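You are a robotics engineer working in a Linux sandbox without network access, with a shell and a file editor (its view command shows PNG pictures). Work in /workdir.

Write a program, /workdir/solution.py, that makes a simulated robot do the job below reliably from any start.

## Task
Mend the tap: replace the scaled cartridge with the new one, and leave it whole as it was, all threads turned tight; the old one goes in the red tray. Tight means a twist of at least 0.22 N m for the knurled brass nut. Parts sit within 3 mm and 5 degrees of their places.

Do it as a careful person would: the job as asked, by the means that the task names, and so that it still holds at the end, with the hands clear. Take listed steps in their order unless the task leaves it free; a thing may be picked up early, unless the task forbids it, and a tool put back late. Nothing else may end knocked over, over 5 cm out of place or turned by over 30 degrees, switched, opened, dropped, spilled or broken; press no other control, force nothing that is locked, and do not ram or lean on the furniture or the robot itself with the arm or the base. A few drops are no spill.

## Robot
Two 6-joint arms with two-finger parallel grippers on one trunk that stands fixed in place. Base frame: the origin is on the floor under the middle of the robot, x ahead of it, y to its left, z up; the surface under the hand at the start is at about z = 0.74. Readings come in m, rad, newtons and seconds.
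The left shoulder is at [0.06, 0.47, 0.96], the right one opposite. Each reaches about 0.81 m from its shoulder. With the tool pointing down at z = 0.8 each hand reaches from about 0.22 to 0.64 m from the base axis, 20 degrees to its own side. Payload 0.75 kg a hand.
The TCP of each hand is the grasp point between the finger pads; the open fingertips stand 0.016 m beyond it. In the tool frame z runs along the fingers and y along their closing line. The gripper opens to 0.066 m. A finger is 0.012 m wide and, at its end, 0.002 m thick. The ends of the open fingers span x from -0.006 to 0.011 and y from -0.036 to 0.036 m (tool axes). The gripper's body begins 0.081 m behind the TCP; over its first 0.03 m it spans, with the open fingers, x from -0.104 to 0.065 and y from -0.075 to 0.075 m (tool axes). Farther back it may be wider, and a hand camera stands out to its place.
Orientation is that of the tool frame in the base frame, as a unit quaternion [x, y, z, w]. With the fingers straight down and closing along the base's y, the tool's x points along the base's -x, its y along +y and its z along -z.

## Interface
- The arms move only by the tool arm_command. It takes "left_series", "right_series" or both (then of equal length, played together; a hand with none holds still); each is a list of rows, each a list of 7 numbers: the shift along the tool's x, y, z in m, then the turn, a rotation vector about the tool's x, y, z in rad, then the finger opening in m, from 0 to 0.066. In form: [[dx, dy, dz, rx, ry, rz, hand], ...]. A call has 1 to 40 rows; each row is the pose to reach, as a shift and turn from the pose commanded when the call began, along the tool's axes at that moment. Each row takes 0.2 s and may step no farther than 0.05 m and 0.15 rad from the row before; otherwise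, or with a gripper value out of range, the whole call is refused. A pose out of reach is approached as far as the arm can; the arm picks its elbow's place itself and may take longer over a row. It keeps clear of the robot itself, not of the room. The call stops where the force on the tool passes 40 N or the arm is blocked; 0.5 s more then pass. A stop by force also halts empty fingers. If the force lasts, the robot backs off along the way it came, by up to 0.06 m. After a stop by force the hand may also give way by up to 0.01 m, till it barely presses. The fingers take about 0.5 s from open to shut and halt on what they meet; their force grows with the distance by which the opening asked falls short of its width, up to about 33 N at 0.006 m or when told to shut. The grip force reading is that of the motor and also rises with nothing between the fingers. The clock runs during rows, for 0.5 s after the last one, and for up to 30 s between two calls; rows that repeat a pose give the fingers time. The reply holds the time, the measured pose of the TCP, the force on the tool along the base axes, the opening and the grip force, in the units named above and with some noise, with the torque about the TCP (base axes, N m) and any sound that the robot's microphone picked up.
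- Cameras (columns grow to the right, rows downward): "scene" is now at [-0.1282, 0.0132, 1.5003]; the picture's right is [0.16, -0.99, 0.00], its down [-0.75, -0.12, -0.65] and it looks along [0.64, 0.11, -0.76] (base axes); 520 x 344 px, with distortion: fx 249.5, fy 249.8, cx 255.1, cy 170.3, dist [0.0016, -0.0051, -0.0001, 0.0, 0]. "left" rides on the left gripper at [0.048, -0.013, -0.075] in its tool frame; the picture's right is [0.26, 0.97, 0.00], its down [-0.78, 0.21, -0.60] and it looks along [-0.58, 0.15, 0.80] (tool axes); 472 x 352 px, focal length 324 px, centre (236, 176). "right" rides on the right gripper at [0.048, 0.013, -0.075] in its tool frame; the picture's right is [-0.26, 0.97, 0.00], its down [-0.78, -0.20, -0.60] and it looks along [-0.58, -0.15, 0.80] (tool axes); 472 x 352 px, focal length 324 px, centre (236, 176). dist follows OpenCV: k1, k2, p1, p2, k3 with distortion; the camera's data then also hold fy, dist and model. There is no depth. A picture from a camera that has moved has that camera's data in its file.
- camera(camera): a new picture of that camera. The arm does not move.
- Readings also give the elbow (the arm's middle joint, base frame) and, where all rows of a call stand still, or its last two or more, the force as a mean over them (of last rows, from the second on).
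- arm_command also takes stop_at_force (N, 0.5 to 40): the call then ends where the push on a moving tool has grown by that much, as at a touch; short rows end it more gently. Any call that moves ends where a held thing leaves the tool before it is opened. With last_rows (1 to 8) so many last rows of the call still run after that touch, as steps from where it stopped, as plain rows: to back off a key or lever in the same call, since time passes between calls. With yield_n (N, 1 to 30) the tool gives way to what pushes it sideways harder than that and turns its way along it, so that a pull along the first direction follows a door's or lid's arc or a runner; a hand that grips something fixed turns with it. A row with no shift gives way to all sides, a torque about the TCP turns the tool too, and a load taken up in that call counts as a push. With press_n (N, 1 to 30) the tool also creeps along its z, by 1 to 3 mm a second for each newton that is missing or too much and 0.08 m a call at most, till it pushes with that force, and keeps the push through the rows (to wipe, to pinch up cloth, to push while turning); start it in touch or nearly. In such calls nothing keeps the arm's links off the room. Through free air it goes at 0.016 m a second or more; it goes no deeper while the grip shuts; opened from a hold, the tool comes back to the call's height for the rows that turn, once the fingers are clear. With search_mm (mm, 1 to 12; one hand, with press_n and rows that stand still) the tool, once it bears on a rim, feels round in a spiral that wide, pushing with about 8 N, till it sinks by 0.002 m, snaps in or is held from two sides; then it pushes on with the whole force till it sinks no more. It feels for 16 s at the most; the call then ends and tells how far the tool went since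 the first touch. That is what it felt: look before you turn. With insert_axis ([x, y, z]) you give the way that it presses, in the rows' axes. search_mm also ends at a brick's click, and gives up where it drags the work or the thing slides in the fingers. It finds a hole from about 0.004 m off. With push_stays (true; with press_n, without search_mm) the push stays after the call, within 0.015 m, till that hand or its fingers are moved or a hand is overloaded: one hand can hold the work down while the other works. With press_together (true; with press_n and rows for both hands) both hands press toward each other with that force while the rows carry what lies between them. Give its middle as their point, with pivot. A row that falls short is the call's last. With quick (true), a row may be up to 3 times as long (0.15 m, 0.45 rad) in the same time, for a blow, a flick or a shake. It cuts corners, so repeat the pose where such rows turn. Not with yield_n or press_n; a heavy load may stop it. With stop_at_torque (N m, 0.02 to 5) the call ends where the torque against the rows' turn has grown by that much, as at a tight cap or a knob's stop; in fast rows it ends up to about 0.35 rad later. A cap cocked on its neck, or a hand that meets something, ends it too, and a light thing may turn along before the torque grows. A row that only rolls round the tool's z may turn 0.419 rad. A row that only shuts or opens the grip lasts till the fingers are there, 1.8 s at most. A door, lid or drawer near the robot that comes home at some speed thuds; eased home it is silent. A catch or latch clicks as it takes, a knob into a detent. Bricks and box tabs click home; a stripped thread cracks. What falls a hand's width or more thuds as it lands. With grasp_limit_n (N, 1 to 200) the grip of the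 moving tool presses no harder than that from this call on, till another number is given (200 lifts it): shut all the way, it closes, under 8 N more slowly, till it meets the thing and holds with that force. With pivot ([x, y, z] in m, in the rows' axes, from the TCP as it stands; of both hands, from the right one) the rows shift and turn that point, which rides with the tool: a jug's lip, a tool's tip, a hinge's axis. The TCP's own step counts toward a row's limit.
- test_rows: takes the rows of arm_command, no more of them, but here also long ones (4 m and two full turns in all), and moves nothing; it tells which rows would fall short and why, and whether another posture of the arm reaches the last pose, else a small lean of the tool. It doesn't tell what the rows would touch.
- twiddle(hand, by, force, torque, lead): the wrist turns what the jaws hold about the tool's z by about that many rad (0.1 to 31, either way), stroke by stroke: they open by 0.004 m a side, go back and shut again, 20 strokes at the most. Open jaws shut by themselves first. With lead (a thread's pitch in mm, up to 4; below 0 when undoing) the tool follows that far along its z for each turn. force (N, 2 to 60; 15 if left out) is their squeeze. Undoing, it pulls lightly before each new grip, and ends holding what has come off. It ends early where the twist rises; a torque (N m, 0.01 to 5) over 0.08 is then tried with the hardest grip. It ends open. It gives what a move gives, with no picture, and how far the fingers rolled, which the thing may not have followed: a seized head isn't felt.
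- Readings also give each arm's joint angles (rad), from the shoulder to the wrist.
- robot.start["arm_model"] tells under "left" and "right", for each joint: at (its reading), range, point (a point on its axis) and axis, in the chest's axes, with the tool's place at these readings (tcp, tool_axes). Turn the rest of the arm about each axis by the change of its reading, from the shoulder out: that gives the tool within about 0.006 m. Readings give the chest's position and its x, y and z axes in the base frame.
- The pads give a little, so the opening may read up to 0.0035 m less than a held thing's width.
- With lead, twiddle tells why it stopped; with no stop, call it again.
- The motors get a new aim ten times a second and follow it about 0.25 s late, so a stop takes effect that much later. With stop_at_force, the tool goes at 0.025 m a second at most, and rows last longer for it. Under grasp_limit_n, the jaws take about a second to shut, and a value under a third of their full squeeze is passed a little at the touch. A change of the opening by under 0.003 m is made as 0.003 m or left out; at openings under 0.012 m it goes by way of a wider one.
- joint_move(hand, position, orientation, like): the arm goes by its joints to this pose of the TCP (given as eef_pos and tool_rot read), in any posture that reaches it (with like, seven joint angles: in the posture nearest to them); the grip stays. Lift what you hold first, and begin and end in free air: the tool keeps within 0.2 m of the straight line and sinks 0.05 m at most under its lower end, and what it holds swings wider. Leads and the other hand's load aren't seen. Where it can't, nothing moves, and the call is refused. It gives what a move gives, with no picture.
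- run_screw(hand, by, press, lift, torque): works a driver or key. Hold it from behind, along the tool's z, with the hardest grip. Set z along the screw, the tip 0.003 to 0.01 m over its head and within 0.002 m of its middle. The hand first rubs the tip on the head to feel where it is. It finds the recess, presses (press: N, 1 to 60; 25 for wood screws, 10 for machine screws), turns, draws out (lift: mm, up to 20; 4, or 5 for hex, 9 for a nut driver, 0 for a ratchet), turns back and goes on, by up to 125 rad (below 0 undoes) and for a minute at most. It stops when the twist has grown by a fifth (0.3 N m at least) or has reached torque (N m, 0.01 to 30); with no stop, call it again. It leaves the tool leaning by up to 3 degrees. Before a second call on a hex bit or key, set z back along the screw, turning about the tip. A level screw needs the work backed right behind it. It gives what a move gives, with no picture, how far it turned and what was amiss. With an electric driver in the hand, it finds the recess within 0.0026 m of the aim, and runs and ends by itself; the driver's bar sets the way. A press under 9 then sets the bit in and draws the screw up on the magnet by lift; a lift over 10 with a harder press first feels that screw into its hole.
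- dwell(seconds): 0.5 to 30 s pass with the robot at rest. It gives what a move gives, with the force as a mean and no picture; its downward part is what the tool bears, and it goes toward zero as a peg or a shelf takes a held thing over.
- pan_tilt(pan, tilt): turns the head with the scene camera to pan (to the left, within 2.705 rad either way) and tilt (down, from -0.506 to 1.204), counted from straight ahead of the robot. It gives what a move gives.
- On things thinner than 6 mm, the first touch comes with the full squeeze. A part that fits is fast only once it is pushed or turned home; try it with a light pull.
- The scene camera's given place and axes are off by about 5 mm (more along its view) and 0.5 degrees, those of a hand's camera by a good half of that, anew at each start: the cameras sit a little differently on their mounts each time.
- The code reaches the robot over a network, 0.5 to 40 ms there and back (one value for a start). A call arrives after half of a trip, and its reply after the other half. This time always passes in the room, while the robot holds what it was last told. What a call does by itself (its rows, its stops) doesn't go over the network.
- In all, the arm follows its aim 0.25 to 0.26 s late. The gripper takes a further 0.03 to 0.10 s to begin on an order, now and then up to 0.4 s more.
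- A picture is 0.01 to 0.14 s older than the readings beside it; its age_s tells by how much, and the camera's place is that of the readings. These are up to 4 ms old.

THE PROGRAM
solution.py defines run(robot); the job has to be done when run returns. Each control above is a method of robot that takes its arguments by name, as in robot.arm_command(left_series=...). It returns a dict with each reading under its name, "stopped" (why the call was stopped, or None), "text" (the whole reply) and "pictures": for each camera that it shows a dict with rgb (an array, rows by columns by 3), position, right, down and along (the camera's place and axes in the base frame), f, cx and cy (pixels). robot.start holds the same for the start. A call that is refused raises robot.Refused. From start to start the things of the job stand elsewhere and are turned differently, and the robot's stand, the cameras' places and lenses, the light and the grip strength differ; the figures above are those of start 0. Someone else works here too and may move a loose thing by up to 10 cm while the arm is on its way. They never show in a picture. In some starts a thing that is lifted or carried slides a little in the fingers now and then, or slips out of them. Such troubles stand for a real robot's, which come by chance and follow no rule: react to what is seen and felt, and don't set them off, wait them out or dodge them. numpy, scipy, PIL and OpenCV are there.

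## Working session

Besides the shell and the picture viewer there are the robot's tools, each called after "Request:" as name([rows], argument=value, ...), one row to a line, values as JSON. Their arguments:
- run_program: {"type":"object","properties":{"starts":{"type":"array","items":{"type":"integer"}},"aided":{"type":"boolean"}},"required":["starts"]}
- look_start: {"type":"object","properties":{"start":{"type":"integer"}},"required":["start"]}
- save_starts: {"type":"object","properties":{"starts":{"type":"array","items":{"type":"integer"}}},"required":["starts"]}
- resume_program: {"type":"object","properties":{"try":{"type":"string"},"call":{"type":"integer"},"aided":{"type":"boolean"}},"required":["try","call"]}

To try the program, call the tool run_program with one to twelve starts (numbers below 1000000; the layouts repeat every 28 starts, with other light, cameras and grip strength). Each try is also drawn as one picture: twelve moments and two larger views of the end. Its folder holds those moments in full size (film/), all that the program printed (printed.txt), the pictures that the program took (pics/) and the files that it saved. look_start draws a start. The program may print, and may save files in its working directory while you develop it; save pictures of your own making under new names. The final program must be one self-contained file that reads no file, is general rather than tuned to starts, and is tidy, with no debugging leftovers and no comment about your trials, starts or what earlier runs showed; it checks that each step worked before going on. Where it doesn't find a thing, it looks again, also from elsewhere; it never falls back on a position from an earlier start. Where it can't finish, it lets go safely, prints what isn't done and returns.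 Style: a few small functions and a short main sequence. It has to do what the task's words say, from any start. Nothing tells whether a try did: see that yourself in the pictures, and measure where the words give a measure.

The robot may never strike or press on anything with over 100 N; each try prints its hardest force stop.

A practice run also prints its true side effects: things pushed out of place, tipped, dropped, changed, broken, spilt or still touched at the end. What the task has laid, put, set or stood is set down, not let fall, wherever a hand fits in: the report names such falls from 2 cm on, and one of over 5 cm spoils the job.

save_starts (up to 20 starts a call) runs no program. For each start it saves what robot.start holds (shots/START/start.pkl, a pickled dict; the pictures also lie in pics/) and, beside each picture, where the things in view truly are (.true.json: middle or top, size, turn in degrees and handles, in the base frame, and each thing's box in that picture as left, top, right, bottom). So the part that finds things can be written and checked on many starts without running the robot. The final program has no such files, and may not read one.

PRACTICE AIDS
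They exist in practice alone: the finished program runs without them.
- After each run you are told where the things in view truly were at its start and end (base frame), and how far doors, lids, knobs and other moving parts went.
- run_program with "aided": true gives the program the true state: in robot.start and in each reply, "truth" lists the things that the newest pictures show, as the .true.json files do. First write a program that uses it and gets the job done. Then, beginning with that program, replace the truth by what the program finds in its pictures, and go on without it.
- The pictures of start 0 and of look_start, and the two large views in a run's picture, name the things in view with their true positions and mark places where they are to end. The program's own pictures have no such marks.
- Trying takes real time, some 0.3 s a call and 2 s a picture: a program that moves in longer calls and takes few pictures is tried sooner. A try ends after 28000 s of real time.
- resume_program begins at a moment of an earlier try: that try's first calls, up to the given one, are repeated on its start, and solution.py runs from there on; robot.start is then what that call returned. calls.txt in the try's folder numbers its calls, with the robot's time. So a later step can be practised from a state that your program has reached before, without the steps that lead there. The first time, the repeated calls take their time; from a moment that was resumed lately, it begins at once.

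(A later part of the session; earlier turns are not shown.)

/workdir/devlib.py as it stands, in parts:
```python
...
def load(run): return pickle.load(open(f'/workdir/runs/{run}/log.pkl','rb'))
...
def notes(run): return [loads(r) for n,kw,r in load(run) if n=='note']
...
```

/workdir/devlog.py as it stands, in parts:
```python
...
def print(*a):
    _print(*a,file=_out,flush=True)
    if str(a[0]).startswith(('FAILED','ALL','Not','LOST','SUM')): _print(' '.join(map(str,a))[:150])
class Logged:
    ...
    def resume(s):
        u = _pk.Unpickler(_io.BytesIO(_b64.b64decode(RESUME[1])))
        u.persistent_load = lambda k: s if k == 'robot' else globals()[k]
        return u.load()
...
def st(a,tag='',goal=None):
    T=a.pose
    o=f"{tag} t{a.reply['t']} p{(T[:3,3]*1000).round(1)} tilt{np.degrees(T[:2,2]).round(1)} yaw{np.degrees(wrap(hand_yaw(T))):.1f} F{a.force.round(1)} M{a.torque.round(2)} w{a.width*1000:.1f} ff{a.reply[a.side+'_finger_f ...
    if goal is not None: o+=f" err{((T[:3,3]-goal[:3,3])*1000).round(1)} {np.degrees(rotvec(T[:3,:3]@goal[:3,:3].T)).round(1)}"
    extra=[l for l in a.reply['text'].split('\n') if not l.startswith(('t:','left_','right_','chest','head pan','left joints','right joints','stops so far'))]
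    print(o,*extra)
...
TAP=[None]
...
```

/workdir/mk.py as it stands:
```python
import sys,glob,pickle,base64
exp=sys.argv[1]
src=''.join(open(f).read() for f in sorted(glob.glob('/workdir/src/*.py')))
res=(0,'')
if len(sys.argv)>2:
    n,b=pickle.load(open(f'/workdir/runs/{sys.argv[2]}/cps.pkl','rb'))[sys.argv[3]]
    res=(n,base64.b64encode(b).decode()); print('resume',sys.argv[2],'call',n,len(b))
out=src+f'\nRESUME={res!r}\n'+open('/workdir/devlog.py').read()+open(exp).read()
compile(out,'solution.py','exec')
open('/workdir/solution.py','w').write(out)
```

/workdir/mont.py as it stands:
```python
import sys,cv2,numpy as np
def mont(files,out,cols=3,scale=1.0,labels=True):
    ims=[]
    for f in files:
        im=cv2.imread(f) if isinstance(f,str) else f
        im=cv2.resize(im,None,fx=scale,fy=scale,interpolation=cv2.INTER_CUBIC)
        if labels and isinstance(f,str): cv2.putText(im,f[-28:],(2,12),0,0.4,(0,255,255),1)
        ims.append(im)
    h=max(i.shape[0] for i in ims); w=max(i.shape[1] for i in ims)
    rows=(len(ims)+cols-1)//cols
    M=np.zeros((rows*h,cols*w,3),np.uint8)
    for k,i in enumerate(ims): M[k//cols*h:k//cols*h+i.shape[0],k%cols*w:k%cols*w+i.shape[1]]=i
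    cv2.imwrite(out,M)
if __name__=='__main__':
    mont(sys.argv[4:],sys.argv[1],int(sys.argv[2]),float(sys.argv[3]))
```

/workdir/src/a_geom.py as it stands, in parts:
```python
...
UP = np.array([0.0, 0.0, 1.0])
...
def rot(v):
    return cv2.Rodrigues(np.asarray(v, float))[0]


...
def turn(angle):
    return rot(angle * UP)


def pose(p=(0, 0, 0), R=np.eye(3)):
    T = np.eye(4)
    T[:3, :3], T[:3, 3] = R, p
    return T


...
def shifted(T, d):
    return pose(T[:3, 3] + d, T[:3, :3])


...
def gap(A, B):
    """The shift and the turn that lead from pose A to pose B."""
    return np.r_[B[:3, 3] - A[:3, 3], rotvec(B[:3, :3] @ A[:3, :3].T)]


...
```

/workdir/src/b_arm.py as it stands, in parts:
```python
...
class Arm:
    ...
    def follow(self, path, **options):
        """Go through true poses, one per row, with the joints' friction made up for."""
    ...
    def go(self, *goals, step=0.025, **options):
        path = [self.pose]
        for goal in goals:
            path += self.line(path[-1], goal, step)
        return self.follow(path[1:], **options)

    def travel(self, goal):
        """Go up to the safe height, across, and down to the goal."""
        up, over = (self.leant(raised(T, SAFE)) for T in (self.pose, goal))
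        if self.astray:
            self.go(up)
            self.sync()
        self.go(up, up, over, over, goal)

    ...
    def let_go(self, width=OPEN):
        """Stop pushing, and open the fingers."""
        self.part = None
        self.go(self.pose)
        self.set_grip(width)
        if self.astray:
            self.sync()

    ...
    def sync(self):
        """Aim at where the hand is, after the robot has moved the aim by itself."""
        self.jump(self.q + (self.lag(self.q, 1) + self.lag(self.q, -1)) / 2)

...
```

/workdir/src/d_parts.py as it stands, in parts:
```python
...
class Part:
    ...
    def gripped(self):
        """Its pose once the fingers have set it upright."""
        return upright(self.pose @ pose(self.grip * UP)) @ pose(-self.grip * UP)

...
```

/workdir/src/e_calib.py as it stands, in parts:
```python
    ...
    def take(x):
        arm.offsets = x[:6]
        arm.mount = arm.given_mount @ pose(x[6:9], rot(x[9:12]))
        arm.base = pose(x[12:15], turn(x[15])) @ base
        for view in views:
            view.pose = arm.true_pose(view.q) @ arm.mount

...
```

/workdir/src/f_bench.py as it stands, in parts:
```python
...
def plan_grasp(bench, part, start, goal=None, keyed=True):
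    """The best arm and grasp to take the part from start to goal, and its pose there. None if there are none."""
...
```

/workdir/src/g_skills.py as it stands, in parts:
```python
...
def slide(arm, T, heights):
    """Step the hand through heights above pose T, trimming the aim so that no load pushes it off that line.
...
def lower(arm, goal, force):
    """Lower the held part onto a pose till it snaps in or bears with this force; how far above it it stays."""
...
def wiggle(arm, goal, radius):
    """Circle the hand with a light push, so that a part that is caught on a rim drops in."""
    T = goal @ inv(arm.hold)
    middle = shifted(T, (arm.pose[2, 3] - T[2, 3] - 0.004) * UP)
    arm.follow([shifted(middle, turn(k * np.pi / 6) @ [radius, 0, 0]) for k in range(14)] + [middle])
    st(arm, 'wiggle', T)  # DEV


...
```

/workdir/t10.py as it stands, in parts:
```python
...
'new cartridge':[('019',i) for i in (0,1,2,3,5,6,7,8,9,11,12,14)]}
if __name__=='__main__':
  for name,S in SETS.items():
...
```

```bash
cd /workdir && cat > exp4.py <<'EOF'
def pull(arm,T,kind):
    out=[]
    def rec(): 
        e=gap(T,arm.pose); out.append(f'{e[2]*1000:.0f}/{arm.force[2]:.0f}'+('!' if arm.reply['stopped'] else '')); st(arm,kind,T); return e[2]
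    if kind=='trim':
        for asked,reached in slide(arm,T,np.arange(0.004,0.06,0.004)):
            if rec()>0.024 or asked-reached>0.028: break
    elif kind=='plain':
        for h in np.arange(0.004,0.06,0.004):
            arm.follow([shifted(T,h*UP)])
            r=rec()
            if r>0.024 or h-r>0.028: break
    else:
        r=0
        for k in range(10):
            M=shifted(T,(r+0.014)*UP)
            ring=[turn(a)[:,0] for a in np.arange(8)*np.pi/4]
            if kind=='circle': arm.follow([shifted(M,0.004*d) for d in ring]+[M])
            if kind=='rock': arm.follow([pose(M[:3,3],rot(0.03*d)@M[:3,:3]) for d in ring]+[M])
            if kind=='roll': arm.follow([pose(M[:3,3],turn(0.06*(-1)**i)@M[:3,:3]) for i in range(8)]+[M])
            if kind=='shake': arm.follow([shifted(M,0.005*turn(i*2.5)[:,0]) for i in range(8)]+[M])
            if kind=='pump': arm.follow([shifted(M,(0.003-0.017*(i%3==0))*UP) for i in range(9)])
            if kind=='lead': arm.follow([M],rest=3)
            r=rec()
            if r>0.024: break
    _print(kind,' '.join(out))
def main(robot):
    bench=robot.resume(); TAP[0]=bench.TAP
    arm=bench.arm; old=bench.parts[3]
    _,grasp,_=plan_grasp(bench,old,old.gripped())
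    for kind in KINDS:
        old.pose=old.seat
        take(arm,old,grasp)
        T=arm.pose; end=T@arm.hold
        pull(arm,T,kind)
        arm.go(arm.pose); arm.sync() if arm.astray else None
        for radius in (0.003,0.004,0.005):
            if lower(arm,end,14)<0.002: break
            wiggle(arm,end,radius)
        arm.let_go(old.opening)
KINDS=['trim','plain','circle','rock','roll','shake','pump','lead']*2
EOF
python3 mk.py exp4.py 026_start25 s4
```

```text
resume 026_start25 call 164 593762
```

Request:
resume_program(try="026_start25", call=164, aided=true)

```text
start 25: the program crashed; ended at 404 s after 143 calls; force stops 0; side effects: none; picture: runs/027_start25/film.png
truly, at the start (base frame, m): new cartridge middle [0.294, 0.062, 0.774], turned -172.0 degrees; chrome shroud middle [0.412, 0.08, 0.831], turned -90.0 degrees; tap lever middle [0.378, 0.08, 0.866], turned -90.0 degrees; red tray top [0.457, 0.299, 0.744], turned -69.0 degrees; red tray middle [0.457, 0.299, 0.752], turned -69.0 degrees; valve head middle [0.417, 0.52, 0.767], turned -90.0 degrees; thermometer middle [0.507, 0.53, 0.76], turned -90.0 degrees; valve head middle [0.337, 0.56, 0.767], turned -90.0 degrees; leaflet middle [0.652, 0.138, 0.873], turned -94.0 degrees; valve head middle [0.417, 0.6, 0.767], turned -90.0 degrees; air vent middle [0.507, 0.6, 0.783], turned -90.0 degrees; drilled block middle [0.507, 0.565, 0.751], turned -90.0 degrees
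truly, at the end (base frame, m): new cartridge middle [0.294, 0.062, 0.774], turned -172.0 degrees; knurled brass nut middle [0.305, 0.296, 0.756], turned -19.0 degrees; chrome shroud middle [0.304, -0.028, 0.761], turned -154.0 degrees; tap lever middle [0.298, 0.196, 0.752], turned -60.0 degrees; scaled cartridge middle [0.415, 0.079, 0.853], turned -88.0 degrees; red tray top [0.457, 0.299, 0.744], turned -69.0 degrees; leaflet middle [0.652, 0.138, 0.873], turned -94.0 degrees; red tray middle [0.457, 0.299, 0.752], turned -69.0 degrees
trim -0/-11 0/-15 1/-20 4/-20 5/-18 5/-20 6/-22 6/-22 6/-20
plain 0/-15 1/-17 2/-18 5/-15 5/-17 8/-20 11/-23 14/-24 14/-23 40/-3
circle 14/-1 28/-0
rock 17/-4 32/-4
roll 15/-4 30/-4
Traceback (most recent call last):
  File "solution.py", line 1358, in run
    try: main(robot)
         ~~~~^^^^^^^
  File "solution.py", line 1406, in main
    take(arm,old,grasp)
    ~~~~^^^^^^^^^^^^^^^
  File "solution.py", line 1042, in take
    T = target()
  File "solution.py", line 1037, in target
    raise Lost
<run_path>.Lost
```

```bash
cd /workdir; grep -v "  slide" runs/027_start25/log.txt | grep -v "^trim\|^plain" | sed 's/ w[0-9.]* ff[0-9.]*//' | cut -c1-190
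```

```text
   SEEN see old cartridge 0.65 p[-0.1  0.1 59. ] yaw0.8 tilt[-0.2  0.1] moved[-0.1  0.1 -1. ] TRUTHERR[-0.6  0.1 -1. ] 1 truetilt 0 call 167
   SEEN see old cartridge 0.66 p[-0.8  0.2 59.1] yaw-0.1 tilt[0.7 0. ] moved[-0.7  0.1  0.1] TRUTHERR[-1.3  0.2 -0.9] -0 truetilt 0 call 172
shut t249.0 p[  0.3   0.3 126.7] tilt[-0.1 -0.2] yaw0.9 F[ 1.6 -3.   3.8] M[ 0.23 -0.01  0.  ]
wiggle t265.6 p[  2.   -0.1 132.1] tilt[ 0.2 -0.2] yaw0.6 F[ 12.7 -13.2   1.6] M[ 0.22  0.39 -0.06] err[ 1.7 -0.4  5.3] [-0.1 -0.3 -0.2]
wiggle t271.1 p[  2.3  -0.  131.6] tilt[ 0.1 -0.5] yaw0.8 F[ 12.6 -13.3   2. ] M[0.3  0.32 0.02] err[ 2.  -0.4  4.9] [-0.3 -0.2 -0. ]
wiggle t280.4 p[  2.4  -0.1 130.4] tilt[ 0.2 -0.5] yaw1.0 F[ 14.2 -13.4  -0.1] M[0.26 0.31 0.01] err[ 2.1 -0.4  3.7] [-0.3 -0.3  0.1]
   SEEN see old cartridge 0.69 p[ 0.2 -0.  63.5] yaw1.8 tilt[ 0.9 -0.2] moved[ 0.2 -0.   3.5] TRUTHERR[-1.3 -0.  -0.5] 1 truetilt 2 call 202
   SEEN see old cartridge 0.69 p[ 0.2  0.1 63.2] yaw0.7 tilt[ 1.2 -0.4] moved[-0.   0.1 -0.3] TRUTHERR[-1.3  0.  -0.8] -0 truetilt 2 call 207
shut t291.1 p[  1.1  -0.8 130.9] tilt[-0.  -0.1] yaw2.1 F[ 1.9 -3.   6.1] M[0.29 0.08 0.04]
wiggle t309.4 p[  2.7  -1.5 148.9] tilt[-0.1 -0.4] yaw2.0 F[ 11.4 -13.7   1.5] M[0.27 0.31 0.02] err[ 1.6 -0.7 17.9] [-0.3  0.1 -0. ]
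wiggle t317.8 p[  3.   -0.8 144.8] tilt[ 0.1 -0.3] yaw2.1 F[ 11.6 -10.5   1. ] M[0.17 0.26 0.04] err[ 1.9 -0.  13.8] [-0.2 -0.1  0. ]
wiggle t323.3 p[  3.6  -1.3 144.1] tilt[ 0.3 -0.3] yaw2.3 F[ 13.  -12.6   0.8] M[ 0.19  0.19 -0.06] err[ 2.5 -0.6 13.2] [-0.2 -0.3  0.2]
   SEEN see old cartridge 0.64 p[ 0.5 -0.  71.3] yaw2.6 tilt[ 6.3 -0.3] moved[ 0.5 -0.  11.3] TRUTHERR[-2.   0.9 -5.7] 1 truetilt 4 call 238
   SEEN see old cartridge 0.68 p[-1.4 -0.6 75.8] yaw1.8 tilt[ 5.7 -0.3] moved[-1.9 -0.6  4.5] TRUTHERR[-3.9  0.4 -1.2] -0 truetilt 4 call 243
shut t334.3 p[  4.2  -1.4 141.9] tilt[-0.1  0.1] yaw1.6 F[ 7.5 -7.3 -0.2] M[-0.16 -0.09 -0.01]
circle t336.8 p[  5.5  -1.6 155.9] tilt[-0.1  0.1] yaw1.6 F[ 12.4 -14.2  -1. ] M[0.17 0.04 0.03] err[ 1.2 -0.1 14. ] [-0.  0.  0.]
circle t339.4 p[  5.   -2.  169.9] tilt[-0.1  0.1] yaw1.5 F[ 15.2 -15.7  -0.4] M[0.26 0.11 0.01] err[ 0.7 -0.5 27.9] [-0.   0.  -0.1]
   SEEN see old cartridge 0.73 p[-0.1 -0.2 75.8] yaw1.8 tilt[ 5.4 -1. ] moved[-0.1 -0.2 15.8] TRUTHERR[-3.6  0.8 -2.2] 1 truetilt 5 call 260
   SEEN see old cartridge 0.71 p[ 0.  -0.2 77.2] yaw1.6 tilt[ 5.3 -1.2] moved[ 0.1 -0.1  1.4] TRUTHERR[-3.5  0.8 -0.8] 1 truetilt 5 call 265
shut t358.0 p[  6.2  -1.4 142.6] tilt[-0.1 -0.1] yaw1.8 F[ 0.2 -1.1  3.1] M[ 0.14 -0.06  0.02]
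rock t360.6 p[  6.   -1.1 159.5] tilt[ 0.3 -0.3] yaw1.7 F[ 0.6 -2.7 -4. ] M[0.15 0.03 0.03] err[-0.1  0.3 16.8] [-0.2 -0.4 -0.1]
rock t363.1 p[  6.4  -0.3 174.4] tilt[ 0.1 -0.2] yaw1.8 F[ 1.7 -2.2 -4. ] M[ 0.   -0.08  0.07] err[ 0.3  1.1 31.7] [-0.1 -0.1 -0. ]
   SEEN see old cartridge 0.75 p[ 0.1 -0.2 75.6] yaw2.1 tilt[ 7.3 -1.4] moved[ 0.1 -0.2 15.6] TRUTHERR[-4.4  1.7 -2.4] -1 truetilt 7 call 283
   SEEN see old cartridge 0.72 p[-0.4 -0.2 77. ] yaw2.4 tilt[ 6.9 -1.5] moved[-0.5  0.1  1.4] TRUTHERR[-4.9  1.8 -1. ] -1 truetilt 7 call 288
shut t384.2 p[  7.4  -1.1 144.6] tilt[-0.1  0.1] yaw2.3 F[ 9.  -8.9 -0.5] M[0.19 0.25 0.01]
roll t386.7 p[  7.1  -1.2 159.2] tilt[-0.1  0.4] yaw2.1 F[ 3.  -4.2 -4.1] M[-0.    0.08 -0.04] err[-0.3 -0.1 14.6] [ 0.3 -0.  -0.1]
roll t389.2 p[  8.   -1.  174.7] tilt[-0.2  0. ] yaw2.0 F[ 3.2 -4.2 -3.7] M[-0.01 -0.09 -0.04] err[ 0.5  0.1 30.1] [-0.1  0.1 -0.3]
   SEEN see old cartridge 0.36 p[ 6.8 -0.8 69.8] yaw6.6 tilt[ 0.1 -0.1] moved[ 6.8 -0.8  9.8] TRUTHERR[ 2.3  0.2 -9.2] 5 truetilt 8 call 307
```

```bash
cd /workdir && cat > exp4.py <<'EOF'
def work(arm,T,kind,sign,lead):
    out=[]
    r=gap(T,arm.pose)[2]
    for k in range(5):
        M=shifted(T,(min(r+lead,0.013+lead/2) if sign>0 else r-lead)*UP)
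        ring=[turn(a)[:,0] for a in np.arange(8)*np.pi/4]
        if kind=='circle': arm.follow([shifted(M,0.004*d) for d in ring]+[M])
        if kind=='rock': arm.follow([pose(M[:3,3],rot(0.04*d)@M[:3,:3]) for d in ring]+[M])
        if kind=='roll': arm.follow([pose(M[:3,3],turn(0.07*(-1)**i)@M[:3,:3]) for i in range(8)]+[M])
        if kind=='shake': arm.follow([shifted(M,0.006*turn(i*2.5)[:,0]) for i in range(8)]+[M])
        if kind=='wide': arm.follow([shifted(M,0.009*d) for d in ring]+[M])
        if kind=='pump': arm.follow([shifted(M,sign*(0.002-lead*(i%3==0))*UP) for i in range(9)])
        if kind=='lead': arm.follow([M],rest=3)
        r=gap(T,arm.pose)[2]; out.append(f'{r*1000:.0f}/{arm.force[2]:.0f}'+('!' if arm.reply['stopped'] else '')); st(arm,kind,T)
        if (r>0.011 if sign>0 else r<0.0005): break
    return ' '.join(out)
def main(robot):
    bench=robot.resume(); TAP[0]=bench.TAP
    arm=bench.arm; old=bench.parts[3]
    _,grasp,_=plan_grasp(bench,old,old.gripped())
    take(arm,old,grasp); T=arm.pose
    for kind in KINDS:
        a=work(arm,T,kind,1,0.014); b=work(arm,T,kind,-1,0.016)
        _print(kind,a,'| down',b)
    arm.let_go(old.opening); arm.travel(arm.rest)
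KINDS=['circle','rock','roll','shake','wide','pump','lead']*2
EOF
python3 mk.py exp4.py 026_start25 s4
```

```text
resume 026_start25 call 164 593762
```

Request:
resume_program(try="026_start25", call=164, aided=true)

```text
start 25: the program ran to its end; ended at 525 s after 115 calls; force stops 0; side effects: none; picture: runs/028_start25/film.png
truly, at the start (base frame, m): new cartridge middle [0.294, 0.062, 0.774], turned -172.0 degrees; chrome shroud middle [0.412, 0.08, 0.831], turned -90.0 degrees; tap lever middle [0.378, 0.08, 0.866], turned -90.0 degrees; red tray top [0.457, 0.299, 0.744], turned -69.0 degrees; red tray middle [0.457, 0.299, 0.752], turned -69.0 degrees; valve head middle [0.417, 0.52, 0.767], turned -90.0 degrees; thermometer middle [0.507, 0.53, 0.76], turned -90.0 degrees; valve head middle [0.337, 0.56, 0.767], turned -90.0 degrees; leaflet middle [0.652, 0.138, 0.873], turned -94.0 degrees; valve head middle [0.417, 0.6, 0.767], turned -90.0 degrees; air vent middle [0.507, 0.6, 0.783], turned -90.0 degrees; drilled block middle [0.507, 0.565, 0.751], turned -90.0 degrees
truly, at the end (base frame, m): new cartridge middle [0.294, 0.062, 0.774], turned -172.0 degrees; knurled brass nut middle [0.305, 0.296, 0.756], turned -19.0 degrees; chrome shroud middle [0.304, -0.028, 0.761], turned -154.0 degrees; tap lever middle [0.298, 0.196, 0.752], turned -60.0 degrees; scaled cartridge middle [0.411, 0.079, 0.846], turned -87.0 degrees; red tray top [0.457, 0.299, 0.744], turned -69.0 degrees; valve head middle [0.337, 0.56, 0.767], turned -90.0 degrees; valve head middle [0.417, 0.52, 0.767], turned -90.0 degrees; valve head middle [0.417, 0.6, 0.767], turned -90.0 degrees; thermometer middle [0.507, 0.53, 0.76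], turned -90.0 degrees; red tray middle [0.457, 0.299, 0.752], turned -69.0 degrees; air vent middle [0.507, 0.6, 0.783], turned -90.0 degrees; drilled block middle [0.507, 0.565, 0.751], turned -90.0 degrees
circle 6/-8 7/-9 9/-8 11/-6 12/-5 | down 7/4 6/8 6/10 6/9 6/9
rock 12/-9 | down 11/-1 10/0 8/-4 7/-1 6/-0
roll 8/-0 10/-8 13/-6 | down 9/13 8/14 6/14 6/16 5/15
shake 8/-8 9/-15 10/-13 11/-7 | down 10/8 9/9 8/8 8/8 7/8
wide 12/-6 | down 9/5 6/6 4/8 4/9 4/8
pump 11/-16 | down 7/15 6/20 4/23 4/17 4/24
lead 12/-19 | down 8/21 7/21 5/21 5/18 5/19
circle 7/-9 8/-8 9/-8 10/-7 10/-6 | down 8/8 7/8 6/10 6/8 5/7
rock 8/-16 12/-18 | down 10/0 9/-0 7/-0 5/-0 4/2
roll 15/-5 | down 10/12 5/16 4/21 3/21 3/21
shake 7/-9 9/-10 10/-8 11/-6 11/-8 | down 10/8 9/8 8/8 8/8 7/7
wide 12/-5 | down 9/5 6/6 4/7 4/9 4/8
pump 11/-17 17/-16 | down 14/17 11/21 10/21 8/22 6/22
lead 14/-19 | down 10/19 10/21 9/21 9/20 9/20
```

```bash
cd /workdir && cat > lifts.py <<'EOF'
import sys,glob,re
for run in sys.argv[1:]:
  for d in sorted(glob.glob(f'runs/{run}*')):
    step='';o={};prev=None;mode=None
    for l in open(d+'/log.txt'):
        if l.startswith('STEP'): step=' '.join(l.split()[1:3]); mode=None
        elif l.startswith('shut'): mode='lift'
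        elif 'SEEN hand' in l: mode='lower'
        elif 'SEEN' in l: mode=None
        m=re.match(r'\s+slide (-?\d+).*F\[([^\]]*)\].*err\[([^\]]*)\]',l)
        if m and mode:
            a=float(m[1]);F=float(m[2].split()[2]);z=float(m[3].split()[2])
            if mode=='lift' and step.startswith(('take','disc')): k=step[:1]+step.split()[1][:3]; o[k]=max(o.get(k,(0,0)),(a-z,-F))
            if mode=='lower' and step.startswith('put'): k='P'+step.split()[1][:3]; o[k]=max(o.get(k,(0,0)),(z-a,F))
    print(d[5:].ljust(12),' '.join(f'{k} {v[0]:2.0f}/{v[1]:2.0f}' for k,v in o.items()))
EOF
python3 lifts.py 025 026
```

```text
025_start1   tlev  4/12 tshr  2/ 6 tnut  3/ 4 dold  9/16 Pnew 21/23 Pnut 11/13 Pshr  9/16 Plev 28/25
025_start2   tlev  3/ 7 tshr  2/ 7 tnut  4/ 8 dold 46/ 2 Pnew 12/23 Pnut  7/12 Pshr  5/16 Plev 19/24
025_start4   tlev  4/ 5 tshr  2/ 4 tnut  4/10 dold 19/18 Pnew 24/22 Pnut 11/12 Pshr 14/16 Plev 28/17
025_start6   tlev  3/ 8 tshr  1/ 6 tnut  5/ 3 dold 28/15 Pnew 21/23 Pnut  8/13 Pshr 17/23 Plev 14/17
025_start7   tlev  4/16 tshr  8/11 tnut  4/ 5 dold 33/18 Pnew 18/24 Pnut  5/16 Pshr 16/19 Plev 22/25
025_start8   tlev  4/ 4 tshr  1/ 7 tnut  4/ 8 dold 28/15
026_start12  tlev  3/ 8 tshr  2/ 7 tnut  3/ 8 dold 57/-2 Pnew 18/20 Pnut  5/15 Pshr  8/18 Plev 16/22
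026_start13  tlev  4/ 9 tshr  4/ 7 tnut  4/ 8 dold 56/ 5
026_start15  tlev  4/10 tshr  1/ 5 tnut  4/ 7 dold 10/14 Pnew 24/22 Pnut 11/12 Pshr  9/19 Plev 18/22
026_start16  tlev  4/ 4 tshr  4/14 tnut  4/ 6 dold 34/-3 Pnew 13/17 Pnut  8/18 Pshr 61/ 8
026_start21  tlev  3/ 7 tshr  2/ 2 tnut  2/ 7 dold 53/-4 Pnew 15/24 Pnut  2/16 Pshr 11/12 Plev 24/23
026_start25  tlev  4/ 8 tshr  4/15 tnut  4/ 8 dold 60/ 3
026_start8   tlev  4/13 tshr  4/16 tnut  6/ 5 dold 50/ 5 Pnew 18/22 Pnut 11/18 Pshr 26/24 Plev 26/20
026_start9   tlev  3/ 7 tshr  4/ 6 tnut  4/ 9 dold  8/ 8 Pnew 15/21 Pnut 10/15 Pshr 15/17 Plev 24/18
```

```bash
cd /workdir && awk '/LOST t258/{f=1} f' runs/026_start16/log.txt | grep -v "  slide" | sed 's/ w[0-9.]* ff[0-9.]*//; s/(the readings.*//; s/the force on the tool passed//; s/; the commanded.*//' | cut -c1-185 | head -100
```

```text
LOST t258.5 p[ -1.5  -2.2 164.4] tilt[ 0.1 -0. ] yaw-0.1 F[ 7.1 -8.9  3.2] M[0.21 0.14 0.03] stopped in row 5 (left hand): the held thing left the tool
CP lost167 167
STEP take_off nut
   SEEN scan True nut 0.76 p[-4.6  2.2 81.4] yaw0.1 tilt[-1.7  1.7] moved[ -3.7   4.4 -59.7] TRUTHERR[-3.6  2.2  2.9] -100 truetilt 5 call 176
   SEEN see nut 0.86 p[-0.9 -0.6 78.7] yaw0.3 tilt[-3.1  3.1] moved[ 3.7 -2.8 -2.7] TRUTHERR[ 0.1 -0.6  0.2] -100 truetilt 5 call 179
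   SEEN see nut 0.84 p[-1.  -0.9 78.1] yaw0.3 tilt[-3.2  3. ] moved[-0.1 -0.3 -0.7] TRUTHERR[ 0.  -0.9 -0.4] -100 truetilt 5 call 184
shut t284.2 p[ -2.2  -0.1 100.8] tilt[0.1 0.3] yaw0.2 F[-9.4 11.1  0. ] M[-0.15 -0.03  0.  ]
   SEEN hand [0.87, 0.88, 0.88] nut 0.87 p[131.5 276.6 149.6] yaw15.6 tilt[-0.4 -1. ] moved[ 0.8 -0.5 -0.4] TRUTHERR[ 1.5  0.6 -0.9] -98 truetilt 1 call 200
   SEEN see nut 0.93 p[132.7 275.4  -0.6] yaw15.8 tilt[-0.  0.] moved[-0.1 -0.2  0.6] TRUTHERR[ 1.7 -0.6 -1.1] -99 truetilt 0 call 212
CP s4 213
STEP discard old cartridge
   SEEN see old cartridge 0.66 p[ 1.5  1.6 54.9] yaw2.4 tilt[ 0.1 -0.4] moved[ 1.5  1.6 -5.1] TRUTHERR[ 2.   1.6 -5.1] 2 truetilt 0 call 218
   SEEN see old cartridge 0.64 p[-0.8  0.3 58.5] yaw0.4 tilt[0.5 0.1] moved[-2.3 -1.3  3.6] TRUTHERR[-0.3  0.3 -1.5] 0 truetilt 0 call 223
shut t329.6 p[ -0.4   0.5 124.5] tilt[0.1 0.3] yaw0.2 F[ 5.8 -6.4 -0.1] M[-0.38 -0.29 -0.01]
   SEEN hand [0.51, 0.5, 0.5] old cartridge 0.51 p[-97.1 133.8 109.1] yaw-49.5 tilt[-1.3  1.5] moved[ 1.  -1.2 -0.6] TRUTHERR[ 1.9 -2.1 -0.9] -2 truetilt 2 call 249
   SEEN see old cartridge 0.72 p[-98.9 136.    3.4] yaw-47.8 tilt[ 0.1 -0.2] moved[-0.9  0.   0.8] TRUTHERR[ 1.1 -1.8 -0.6] 0 truetilt 0 call 263
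CP s5 266
STEP put_on new cartridge
calib right 4 81.25 0.12112154211051564 [ 0.01  0.35 -0.22 -3.87  0.26  1.39] [-0.0027  0.0011 -0.0026] [0.4225 0.0218 0.7455]
   SEEN scan False new cartridge 0.80 p[-104.4 -149.7   -0.8] yaw134.4 tilt[-0.4 -0.6] moved[ 9.9 -3.2 -0.8] TRUTHERR[-2.1  1.  -0.8] -75 truetilt 0 call 279
   SEEN scan True new cartridge 0.81 p[-101.6 -151.3   -0.2] yaw-150.6 tilt[ 0.3 -0.3] moved[12.8 -4.8 -0.2] TRUTHERR[ 0.7 -0.6 -0.2] 0 truetilt 0 call 281
   SEEN see new cartridge 0.86 p[-103.2 -150.5    0.2] yaw-145.0 tilt[0.  0.1] moved[-1.6  0.8  0.3] TRUTHERR[-0.9  0.3  0.2] 6 truetilt 0 call 284
   SEEN see new cartridge 0.84 p[-103.1 -150.5   -0.9] yaw-149.5 tilt[-0.1  0.1] moved[ 0.1 -0.  -1.1] TRUTHERR[-0.8  0.2 -0.9] 1 truetilt 0 call 289
shut t425.0 p[-103.5 -148.9   67.3] tilt[  9.9 -16.9] yaw-59.6 F[ 0.8 -2.7  3.2] M[0.29 0.17 0.01]
   SEEN hand [0.65, 0.62, 0.62] new cartridge 0.65 p[ 26.  129.  107.4] yaw-129.0 tilt[-0.3  0.4] moved[ 1.3 -1.3 -0.4] TRUTHERR[ 1.9 -0.8 -1.6] 0 truetilt 0 call 300
   SEEN see new cartridge 0.83 p[ 25.1 130.9  -1.2] yaw-122.5 tilt[0.1 0.3] moved[-0.8 -0.1  0.7] TRUTHERR[ 1.  -0.9 -1.2] 6 truetilt 0 call 313
STEP put_on new cartridge
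   SEEN see new cartridge 0.82 p[ 25.2 131.7   0.3] yaw-126.5 tilt[0.1 0.2] moved[0.1 0.8 1.5] TRUTHERR[ 1.1 -0.1  0.3] 1 truetilt 0 call 316
   SEEN see new cartridge 0.82 p[ 25.1 131.4  -0.7] yaw-126.9 tilt[0.1 0.1] moved[-0.  -0.3 -1. ] TRUTHERR[ 1.  -0.4 -0.7] 1 truetilt 0 call 321
shut t465.3 p[ 25.  132.2  67.4] tilt[-0.   0.1] yaw-126.6 F[-7.5  4.9  2.6] M[-0.18 -0.19  0.03]
   SEEN hand [0.63, 0.65, 0.65] new cartridge 0.63 p[ -2.    0.8 102.6] yaw-0.1 tilt[ 0.6 -0.4] moved[-0.9 -0.1 -3.7] TRUTHERR[-0.5 -0.2 -1.4] -1 truetilt 1 call 329
   SEEN see new cartridge 0.84 p[-0.4  0.3 60.4] yaw2.8 tilt[ 0.2 -0.5] moved[-0.4  0.3  0.4] TRUTHERR[-0.9  0.3  0.4] 2 truetilt 0 call 349
CP s6 350
STEP put_on nut
   SEEN see nut 0.92 p[132.6 275.9  -0. ] yaw15.9 tilt[-0.  0.] moved[-0.1  0.5  0.6] TRUTHERR[ 1.6 -0.1 -0.5] -99 truetilt 0 call 353
   SEEN see nut 0.93 p[132.6 275.7  -1.6] yaw15.9 tilt[-0.1 -0.1] moved[-0.  -0.2 -1.6] TRUTHERR[ 1.6 -0.3 -2.1] -99 truetilt 0 call 358
shut t517.0 p[133.6 275.8  22.7] tilt[ 0.1 -0.3] yaw15.8 F[12.9 -4.7 -0.4] M[ 0.05 -0.08 -0.01]
   SEEN hand [0.78, 0.86, 0.85] nut 0.86 p[ -2.   -0.6 145.4] yaw0.3 tilt[3.9 0.1] moved[-0.2 -0.2 -3.7] TRUTHERR[-2.  -0.6 -1.1] -93 truetilt 4 call 370
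   SEEN see nut 0.80 p[-1.1 -0.5 77.5] yaw-0.0 tilt[ 0.4 -0. ] moved[-1.1 -0.5  0.5] TRUTHERR[-1.1 -0.5  0. ] -92 truetilt 0 call 391
CP s7 392
STEP tighten nut
   SEEN see nut 0.84 p[ 0.3 -0.7 77.9] yaw0.0 tilt[-0.   0.1] moved[ 0.3 -0.7  0.4] TRUTHERR[ 0.3 -0.7  0.4] -92 truetilt 0 call 394
   SEEN see nut 0.80 p[ 0.4 -1.1 76.5] yaw0.0 tilt[0.1 0.1] moved[ 0.1 -0.4 -1.4] TRUTHERR[ 0.4 -1.1 -1. ] -92 truetilt 0 call 399
shut t564.2 p[ 0.3 -0.7 99.5] tilt[-0.2  0.2] yaw98.2 F[  9.4 -12.5  12.4] M[0.25 0.41 0.07]
press t565.2 p[ 0.4 -0.9 99.4] tilt[-0.   0.1] yaw98.2 F[-14.   16.7   9.4] M[-0.28 -0.23 -0.02] err[-0.   0.2 -1. ] [0.1 0.  0.1]
stroke t577.2 p[ 0.3 -0.6 97.2] tilt[-0.2  0.2] yaw160.7 F[-16.9  21.7   4.5] M[-0.54 -0.09  0.07] err[-0.1  0.5 -3.3] [ 0.3  0.  62.5]
shut t586.1 p[ 0.2 -1.5 97.2] tilt[-0.2 -0. ] yaw98.2 F[ 8.4 -9.  -0.6] M[0.19 0.26 0.01]
press t587.1 p[ 0.2 -1.5 97.3] tilt[-0.2 -0.1] yaw98.2 F[ 13.3 -16.8   0. ] M[0.16 0.46 0.02] err[-0.3 -0.4 -3.2] [-0.1  0.2  0.1]
stroke t599.1 p[ 0.9 -0.5 96.2] tilt[0.1 0.1] yaw160.6 F[ 6.2 -8.8 -2. ] M[0.42 0.22 0.05] err[ 0.5  0.6 -4.2] [-0.  -0.1 62.4]
shut t608.7 p[ 0.3 -1.3 99.1] tilt[ 0.  -0.2] yaw98.3 F[-4.7  5.2 -4. ] M[-0.38 -0.35  0.  ]
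press t609.8 p[ 0.6 -1.6 99.2] tilt[ 0.1 -0.3] yaw98.3 F[-16.4  16.8   3.7] M[-0.17 -0.37  0.  ] err[ 0.2 -0.5 -1.3] [-0.3 -0.1  0.1]
stroke t629.4 p[ 0.3 -0.4 96.9] tilt[-0.2  0.3] yaw160.4 F[ 0.6 -3.5 11.5] M[0.43 0.21 0.07] err[-0.1  0.7 -3.6] [ 0.4 -0.  62.3]
shut t637.8 p[ 0.1 -2.  98. ] tilt[-0.1 -0.1] yaw98.2 F[ 5.3 -5.8  0.5] M[-0.32 -0.04 -0.04]
press t638.7 p[ 0.1 -1.9 97.9] tilt[ 0.  -0.2] yaw98.2 F[ 14.8 -19.8   0. ] M[0.14 0.63 0.02] err[-0.3 -0.8 -2.6] [-0.2 -0.  -0. ]
stroke t652.7 p[ 0.   0.9 98.1] tilt[-0.1  0.3] yaw-86.0 F[  9.2 -10.1   2.5] M[ 0.36  0.2  -0.46] err[-0.4  2.  -2.4] [  0.1  -0.4 175.8] stopped in row 17 (left hand): the torque grew
tight t653.6 p[-0.1  0.9 98.2] tilt[-0.1  0.4] yaw-85.9 F[-12.7  18.7  -0.3] M[-0.36 -0.18 -0.36] err[-0.5  2.  -2.3] [  0.2  -0.7 175.9]
tight t654.6 p[ 0.  1. 98.] tilt[-0.2  0.4] yaw-85.8 F[ 9.  -9.4  5.8] M[ 0.33  0.19 -0.06] err[-0.4  2.1 -2.5] [  0.3  -0.6 176. ]
tight t655.5 p[ 0.  1. 98.] tilt[-0.1  0.3] yaw-85.8 F[  9.9 -12.6   5.2] M[0.33 0.2  0.06] err[-0.4  2.1 -2.5] [  0.2  -0.5 176. ]
tight t656.5 p[ 0.  1. 98.] tilt[-0.1  0.3] yaw-85.8 F[ 10.8 -15.    6.8] M[0.35 0.17 0.29] err[-0.4  2.1 -2.5] [  0.2  -0.5 176. ]
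tight t657.4 p[ 0.  1. 98.] tilt[-0.1  0.3] yaw-86.0 F[ 12.1 -15.3   7.8] M[0.32 0.16 0.37] err[-0.4  2.1 -2.5] [  0.2  -0.5 175.8]
tight t658.3 p[ 0.   0.9 97.9] tilt[-0.2  0.3] yaw-86.3 F[ 11.9 -16.4   6.3] M[0.31 0.24 0.42] err[-0.4  2.  -2.6] [  0.3  -0.4 175.5]
tight t659.3 p[ 0.1  0.7 98. ] tilt[-0.2  0.3] yaw-86.9 F[-3.3  3.4  0.1] M[-0.24 -0.13  0.47] err[-0.3  1.8 -2.5] [  0.3  -0.4 174.9]
   SEEN see nut 0.83 p[-0.4  1.  73.9] yaw0.0 tilt[ 0.  -0.1] moved[-0.4  1.   1.4] TRUTHERR[-0.4  1.   1.4] -95 truetilt 0 call 440
CP s8 441
STEP put_on shroud
   SEEN see shroud 0.92 p[-143.3  -48.1   -0.3] yaw-140.5 tilt[ 0. -0.] moved[0.4 0.2 0.2] TRUTHERR[-0.3 -0.1 -0.8] 0 truetilt 0 call 444
   SEEN see shroud 0.87 p[-143.2  -48.1   -1.1] yaw-140.5 tilt[0.1 0. ] moved[ 0.  -0.  -0.8] TRUTHERR[-0.2 -0.1 -1.6] 1 truetilt 0 call 449
shut t680.3 p[-142.9  -49.6   28.5] tilt[-0.  -0.3] yaw-140.4 F[  5.  -12.3  -0.5] M[ 0.11 -0.02 -0.01]
   SEEN hand [0.01, 0.06, 0.23] shroud 0.23 p[ 16.4 -13.8 165.7] yaw-21.9 tilt[-25.8   6.3] moved[24.2 -4.8 17.1] TRUTHERR[31.4 -4.8 30.2] -23 truetilt 40 call 459
wiggle t702.7 p[  1.2  -1.3 166.7] tilt[ 0.2 -0.2] yaw0.0 F[ 19.3 -21.5   3.2] M[0.22 0.2  0.01] err[ 0.4 -1.1 67.1] [-0.5 -0.1 -0.1]
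wiggle t707.4 p[  1.6  -1.4 167. ] tilt[0.5 0.2] yaw-0.1 F[ 15.5 -19.4   2. ] M[0.12 0.17 0.  ] err[ 0.8 -1.3 67.4] [-0.1 -0.4 -0.2]
   SEEN hand [0.07, 0.19, 0.19] shroud 0.19 p[-141.1  -46.4  150.2] yaw-140.4 tilt[-7.  -6.9] moved[2.1 1.2 5.7] TRUTHERR[-10.1  -9.4 -10.3] -1 truetilt 88 call 490
   SEEN see shroud 0.22 p[-135.   -53.7  -11.9] yaw-140.3 tilt[-12.4   1.3] moved[ 8.3 -3.1  0.2] TRUTHERR[ -6.  -12.7 -18.4] -0 truetilt 90 call 506
STEP put_on shroud
   SEEN scan True shroud 0.36 p[-116.7  -52.4  -18.7] yaw-0.3 tilt[-0.  0.] moved[26.6 -1.9 -6.6] TRUTHERR[ 12.3 -11.4 -25.2] 140 truetilt 90 call 511
   SEEN scan True shroud 0.33 p[-119.8  -33.7   -8.1] yaw0.0 tilt[-0.  0.] moved[23.5 16.9  3.9] TRUTHERR[  9.2   7.3 -14.6] 140 truetilt 90 call 513
   SEEN scan True shroud 0.31 p[-130.2  -39.    12.6] yaw0.0 tilt[-0.1 -0. ] moved[13.1 11.5 24.6] TRUTHERR[-1.2  2.   6.1] 140 truetilt 90 call 515
   SEEN scan True shroud 0.36 p[-122.8  -37.3   -2.1] yaw0.0 tilt[0.  0.1] moved[20.4 13.3  9.9] TRUTHERR[ 6.2  3.7 -8.6] 140 truetilt 90 call 517
   SEEN scan True shroud 0.38 p[-126.6  -34.2    8.1] yaw0.0 tilt[-0. -0.] moved[16.7 16.3 20.2] TRUTHERR[2.4 6.8 1.6] 140 truetilt 90 call 519
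   SEEN scan True shroud 0.43 p[-116.9  -60.8  -18.4] yaw0.2 tilt[ 0.  -0.1] moved[ 26.3 -10.2  -6.4] TRUTHERR[ 12.1 -19.8 -24.9] 140 truetilt 90 call 521
   SEEN scan True shroud 0.22 p[-35.9 224.    3.4] yaw-0.3 tilt[0.  0.1] moved[107.4 274.5  15.5] TRUTHERR[ 93.1 265.   -3.1] 140 truetilt 90 call 523
   SEEN scan True shroud 0.24 p[-196.1    2.3   11. ] yaw-0.0 tilt[-0.  0.] moved[-52.8  52.8  23.1] TRUTHERR[-67.1  43.3   4.5] 140 truetilt 90 call 525
   SEEN scan True shroud 0.40 p[20.  -5.  57.3] yaw-13.6 tilt[-0.1 -0.7] moved[163.3  45.6  69.3] TRUTHERR[149.   36.   50.8] 126 truetilt 90 call 527
   SEEN scan True shroud 0.35 p[-129.9  -57.4  -12.4] yaw0.0 tilt[ 0.1 -0. ] moved[13.4 -6.8 -0.4] TRUTHERR[ -0.9 -16.4 -18.9] 140 truetilt 90 call 529
   SEEN scan True shroud 0.31 p[-155.3  -76.     2. ] yaw0.0 tilt[ 0. -0.] moved[-12.1 -25.4  14. ] TRUTHERR[-26.3 -35.   -4.5] 140 truetilt 90 call 532
   SEEN scan True shroud 0.20 p[-172.9 -286.9   25.2] yaw-0.0 tilt[0. 0.] moved[ -29.6 -236.3   37.3] TRUTHERR[ -43.9 -245.9   18.7] 140 truetilt 90 call 534
   SEEN scan True shroud 0.17 p[  -2.4 -263.9    3.7] yaw0.0 tilt[0. 0.] moved[ 140.9 -213.4   15.7] TRUTHERR[ 126.6 -222.9   -2.8] 140 truetilt 90 call 536
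   SEEN scan True shroud 0.27 p[-133.3  -92.    -1.7] yaw0.1 tilt[-0.  0.] moved[ 10.  -41.5  10.4] TRUTHERR[ -4.3 -51.   -8.2] 140 truetilt 90 call 538
   SEEN scan True shroud 0.15 p[   7.3 -173.7    0.5] yaw0.0 tilt[ 0. -0.] moved[ 150.6 -123.1   12.5] TRUTHERR[ 136.3 -132.7   -6. ] 140 truetilt 90 call 540
   SEEN scan True shroud 0.65 p[ 7.2  9.8 52.6] yaw-0.0 tilt[0.  0.4] moved[150.5  60.4  64.6] TRUTHERR[136.2  50.8  46.1] 140 truetilt 90 call 542
   SEEN see shroud 0.57 p[-0.9 -1.  58. ] yaw0.2 tilt[-0.1  0.7] moved[ -8.  -10.8   5.5] TRUTHERR[128.1  40.   51.5] 140 truetilt 90 call 545
   SEEN see shroud 0.65 p[-2.7 -5.9 56.7] yaw0.2 tilt[0.5 0.2] moved[-1.8 -4.9 -1.3] TRUTHERR[126.3  35.1  50.2] 140 truetilt 90 call 550
shut t887.9 p[-3.4 -4.7 85.2] tilt[-0.6  0.2] yaw-134.7 F[-10.9  12.8   7.7] M[-0.15 -0.3   0.12]
LOST t887.9 p[-3.4 -4.7 85.2] tilt[-0.6  0.2] yaw-134.7 F[-10.9  12.8   7.7] M[-0.15 -0.3   0.12]
CP lost553 553
STEP put_on shroud
   SEEN scan True shroud 0.64 p[10.3 -7.2 52.1] yaw-10.3 tilt[0.1 0. ] moved[13.1 -1.3 -4.6] TRUTHERR[139.3  33.8  45.6] 130 truetilt 90 call 560
   SEEN see shroud 0.82 p[ 3.4 -0.8 55.4] yaw-10.3 tilt[-0.1  0. ] moved[-6.9  6.4  3.4] TRUTHERR[132.4  40.2  48.9] 130 truetilt 90 call 562
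   SEEN see shroud 0.72 p[ 6.4 -2.  57.9] yaw-10.1 tilt[-2.8  0.8] moved[ 3.  -1.2  2.5] TRUTHERR[135.4  39.   51.4] 130 truetilt 90 call 567
shut t911.8 p[ 3.6 -2.4 88.9] tilt[ 2.2 -1.7] yaw-32.5 F[ 12.8 -17.3   0. ] M[ 0.07  0.23 -0.01]
```

```bash
cd /workdir && cat > show.py <<'EOF'
from devlib import *
def seen(run): return [n for n in notes(run) if n[0]=='seen']
def img(n,label=''):
    im=np.ascontiguousarray(n[4].rgb[...,::-1]).astype(np.uint8); cv2.putText(im,f'{label} {n[1][:10]} {n[3]} {n[9]:.2f}',(2,14),0,0.5,(0,255,255),1); return im
if __name__=='__main__':
    ims=[]
    for a in sys.argv[2:]:
        run,ks=a.split(':'); S=seen(run)
        ims+=[img(S[int(k)],k) for k in ks.split(',')]
    mont(ims,sys.argv[1],3)
EOF
python3 - <<'EOF'
import os; os.chdir('/workdir')
from show import *
S=seen('026_start16'); k=[i for i,n in enumerate(S) if n[3]=='shroud' and n[1].startswith('hand')]; print(k)
S2=seen('026_start25'); j=[i for i,n in enumerate(S2) if n[3]=='new cartridge']; print(j[:8])
mont([img(S[i],i) for i in (k[1]-1,k[1],k[2],k[2]+2)]+[img(S2[i],i) for i in j[4:6]],'v/a.png',3)
st=pickle.load(open('shots/0/start.pkl','rb'))
for s in ('left','right'): print(np.round(st['arm_model'][s]['range'],2).tolist())
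EOF
grep -n "new cart" runs/026_start25/log.txt | cut -c1-190 | head -12
```

```text
[6, 41, 42]
[19, 20, 21, 22, 23, 24, 25, 26]
[[-3.05, 3.05], [-1.82, 1.22], [0.0, 0.0], [0.03, 3.11], [-3.05, 3.05], [-1.83, 2.2], [-3.05, 3.05]]
[[-3.05, 3.05], [-1.82, 1.22], [0.0, 0.0], [0.03, 3.11], [-3.05, 3.05], [-1.83, 2.2], [-3.05, 3.05]]
141:STEP put_on new cartridge
142:   SEEN scan True new cartridge 0.80 p[-119.1  -18.4    0.2] yaw-79.7 tilt[-0.2  0.1] moved[7.  6.8 0.2] TRUTHERR[-1.3  1.1  0.2] 2 truetilt 0 call 222
143:   SEEN see new cartridge 0.89 p[-118.3  -19.5   -0.4] yaw-75.8 tilt[ 0. -0.] moved[ 0.8 -1.1 -0.5] TRUTHERR[-0.5 -0.  -0.4] 6 truetilt 0 call 225
147:   SEEN see new cartridge 0.84 p[-117.9  -19.    -1.7] yaw-79.0 tilt[0. 0.] moved[ 0.4  0.5 -1.4] TRUTHERR[-0.1  0.4 -1.7] 3 truetilt 0 call 230
163:STEP put_on new cartridge
164:   SEEN scan False new cartridge nothing 253
165:   SEEN scan False new cartridge nothing 255
166:   SEEN scan False new cartridge nothing 257
167:   SEEN scan False new cartridge nothing 259
168:   SEEN scan False new cartridge nothing 261
169:   SEEN scan False new cartridge nothing 263
170:   SEEN scan False new cartridge nothing 265
```

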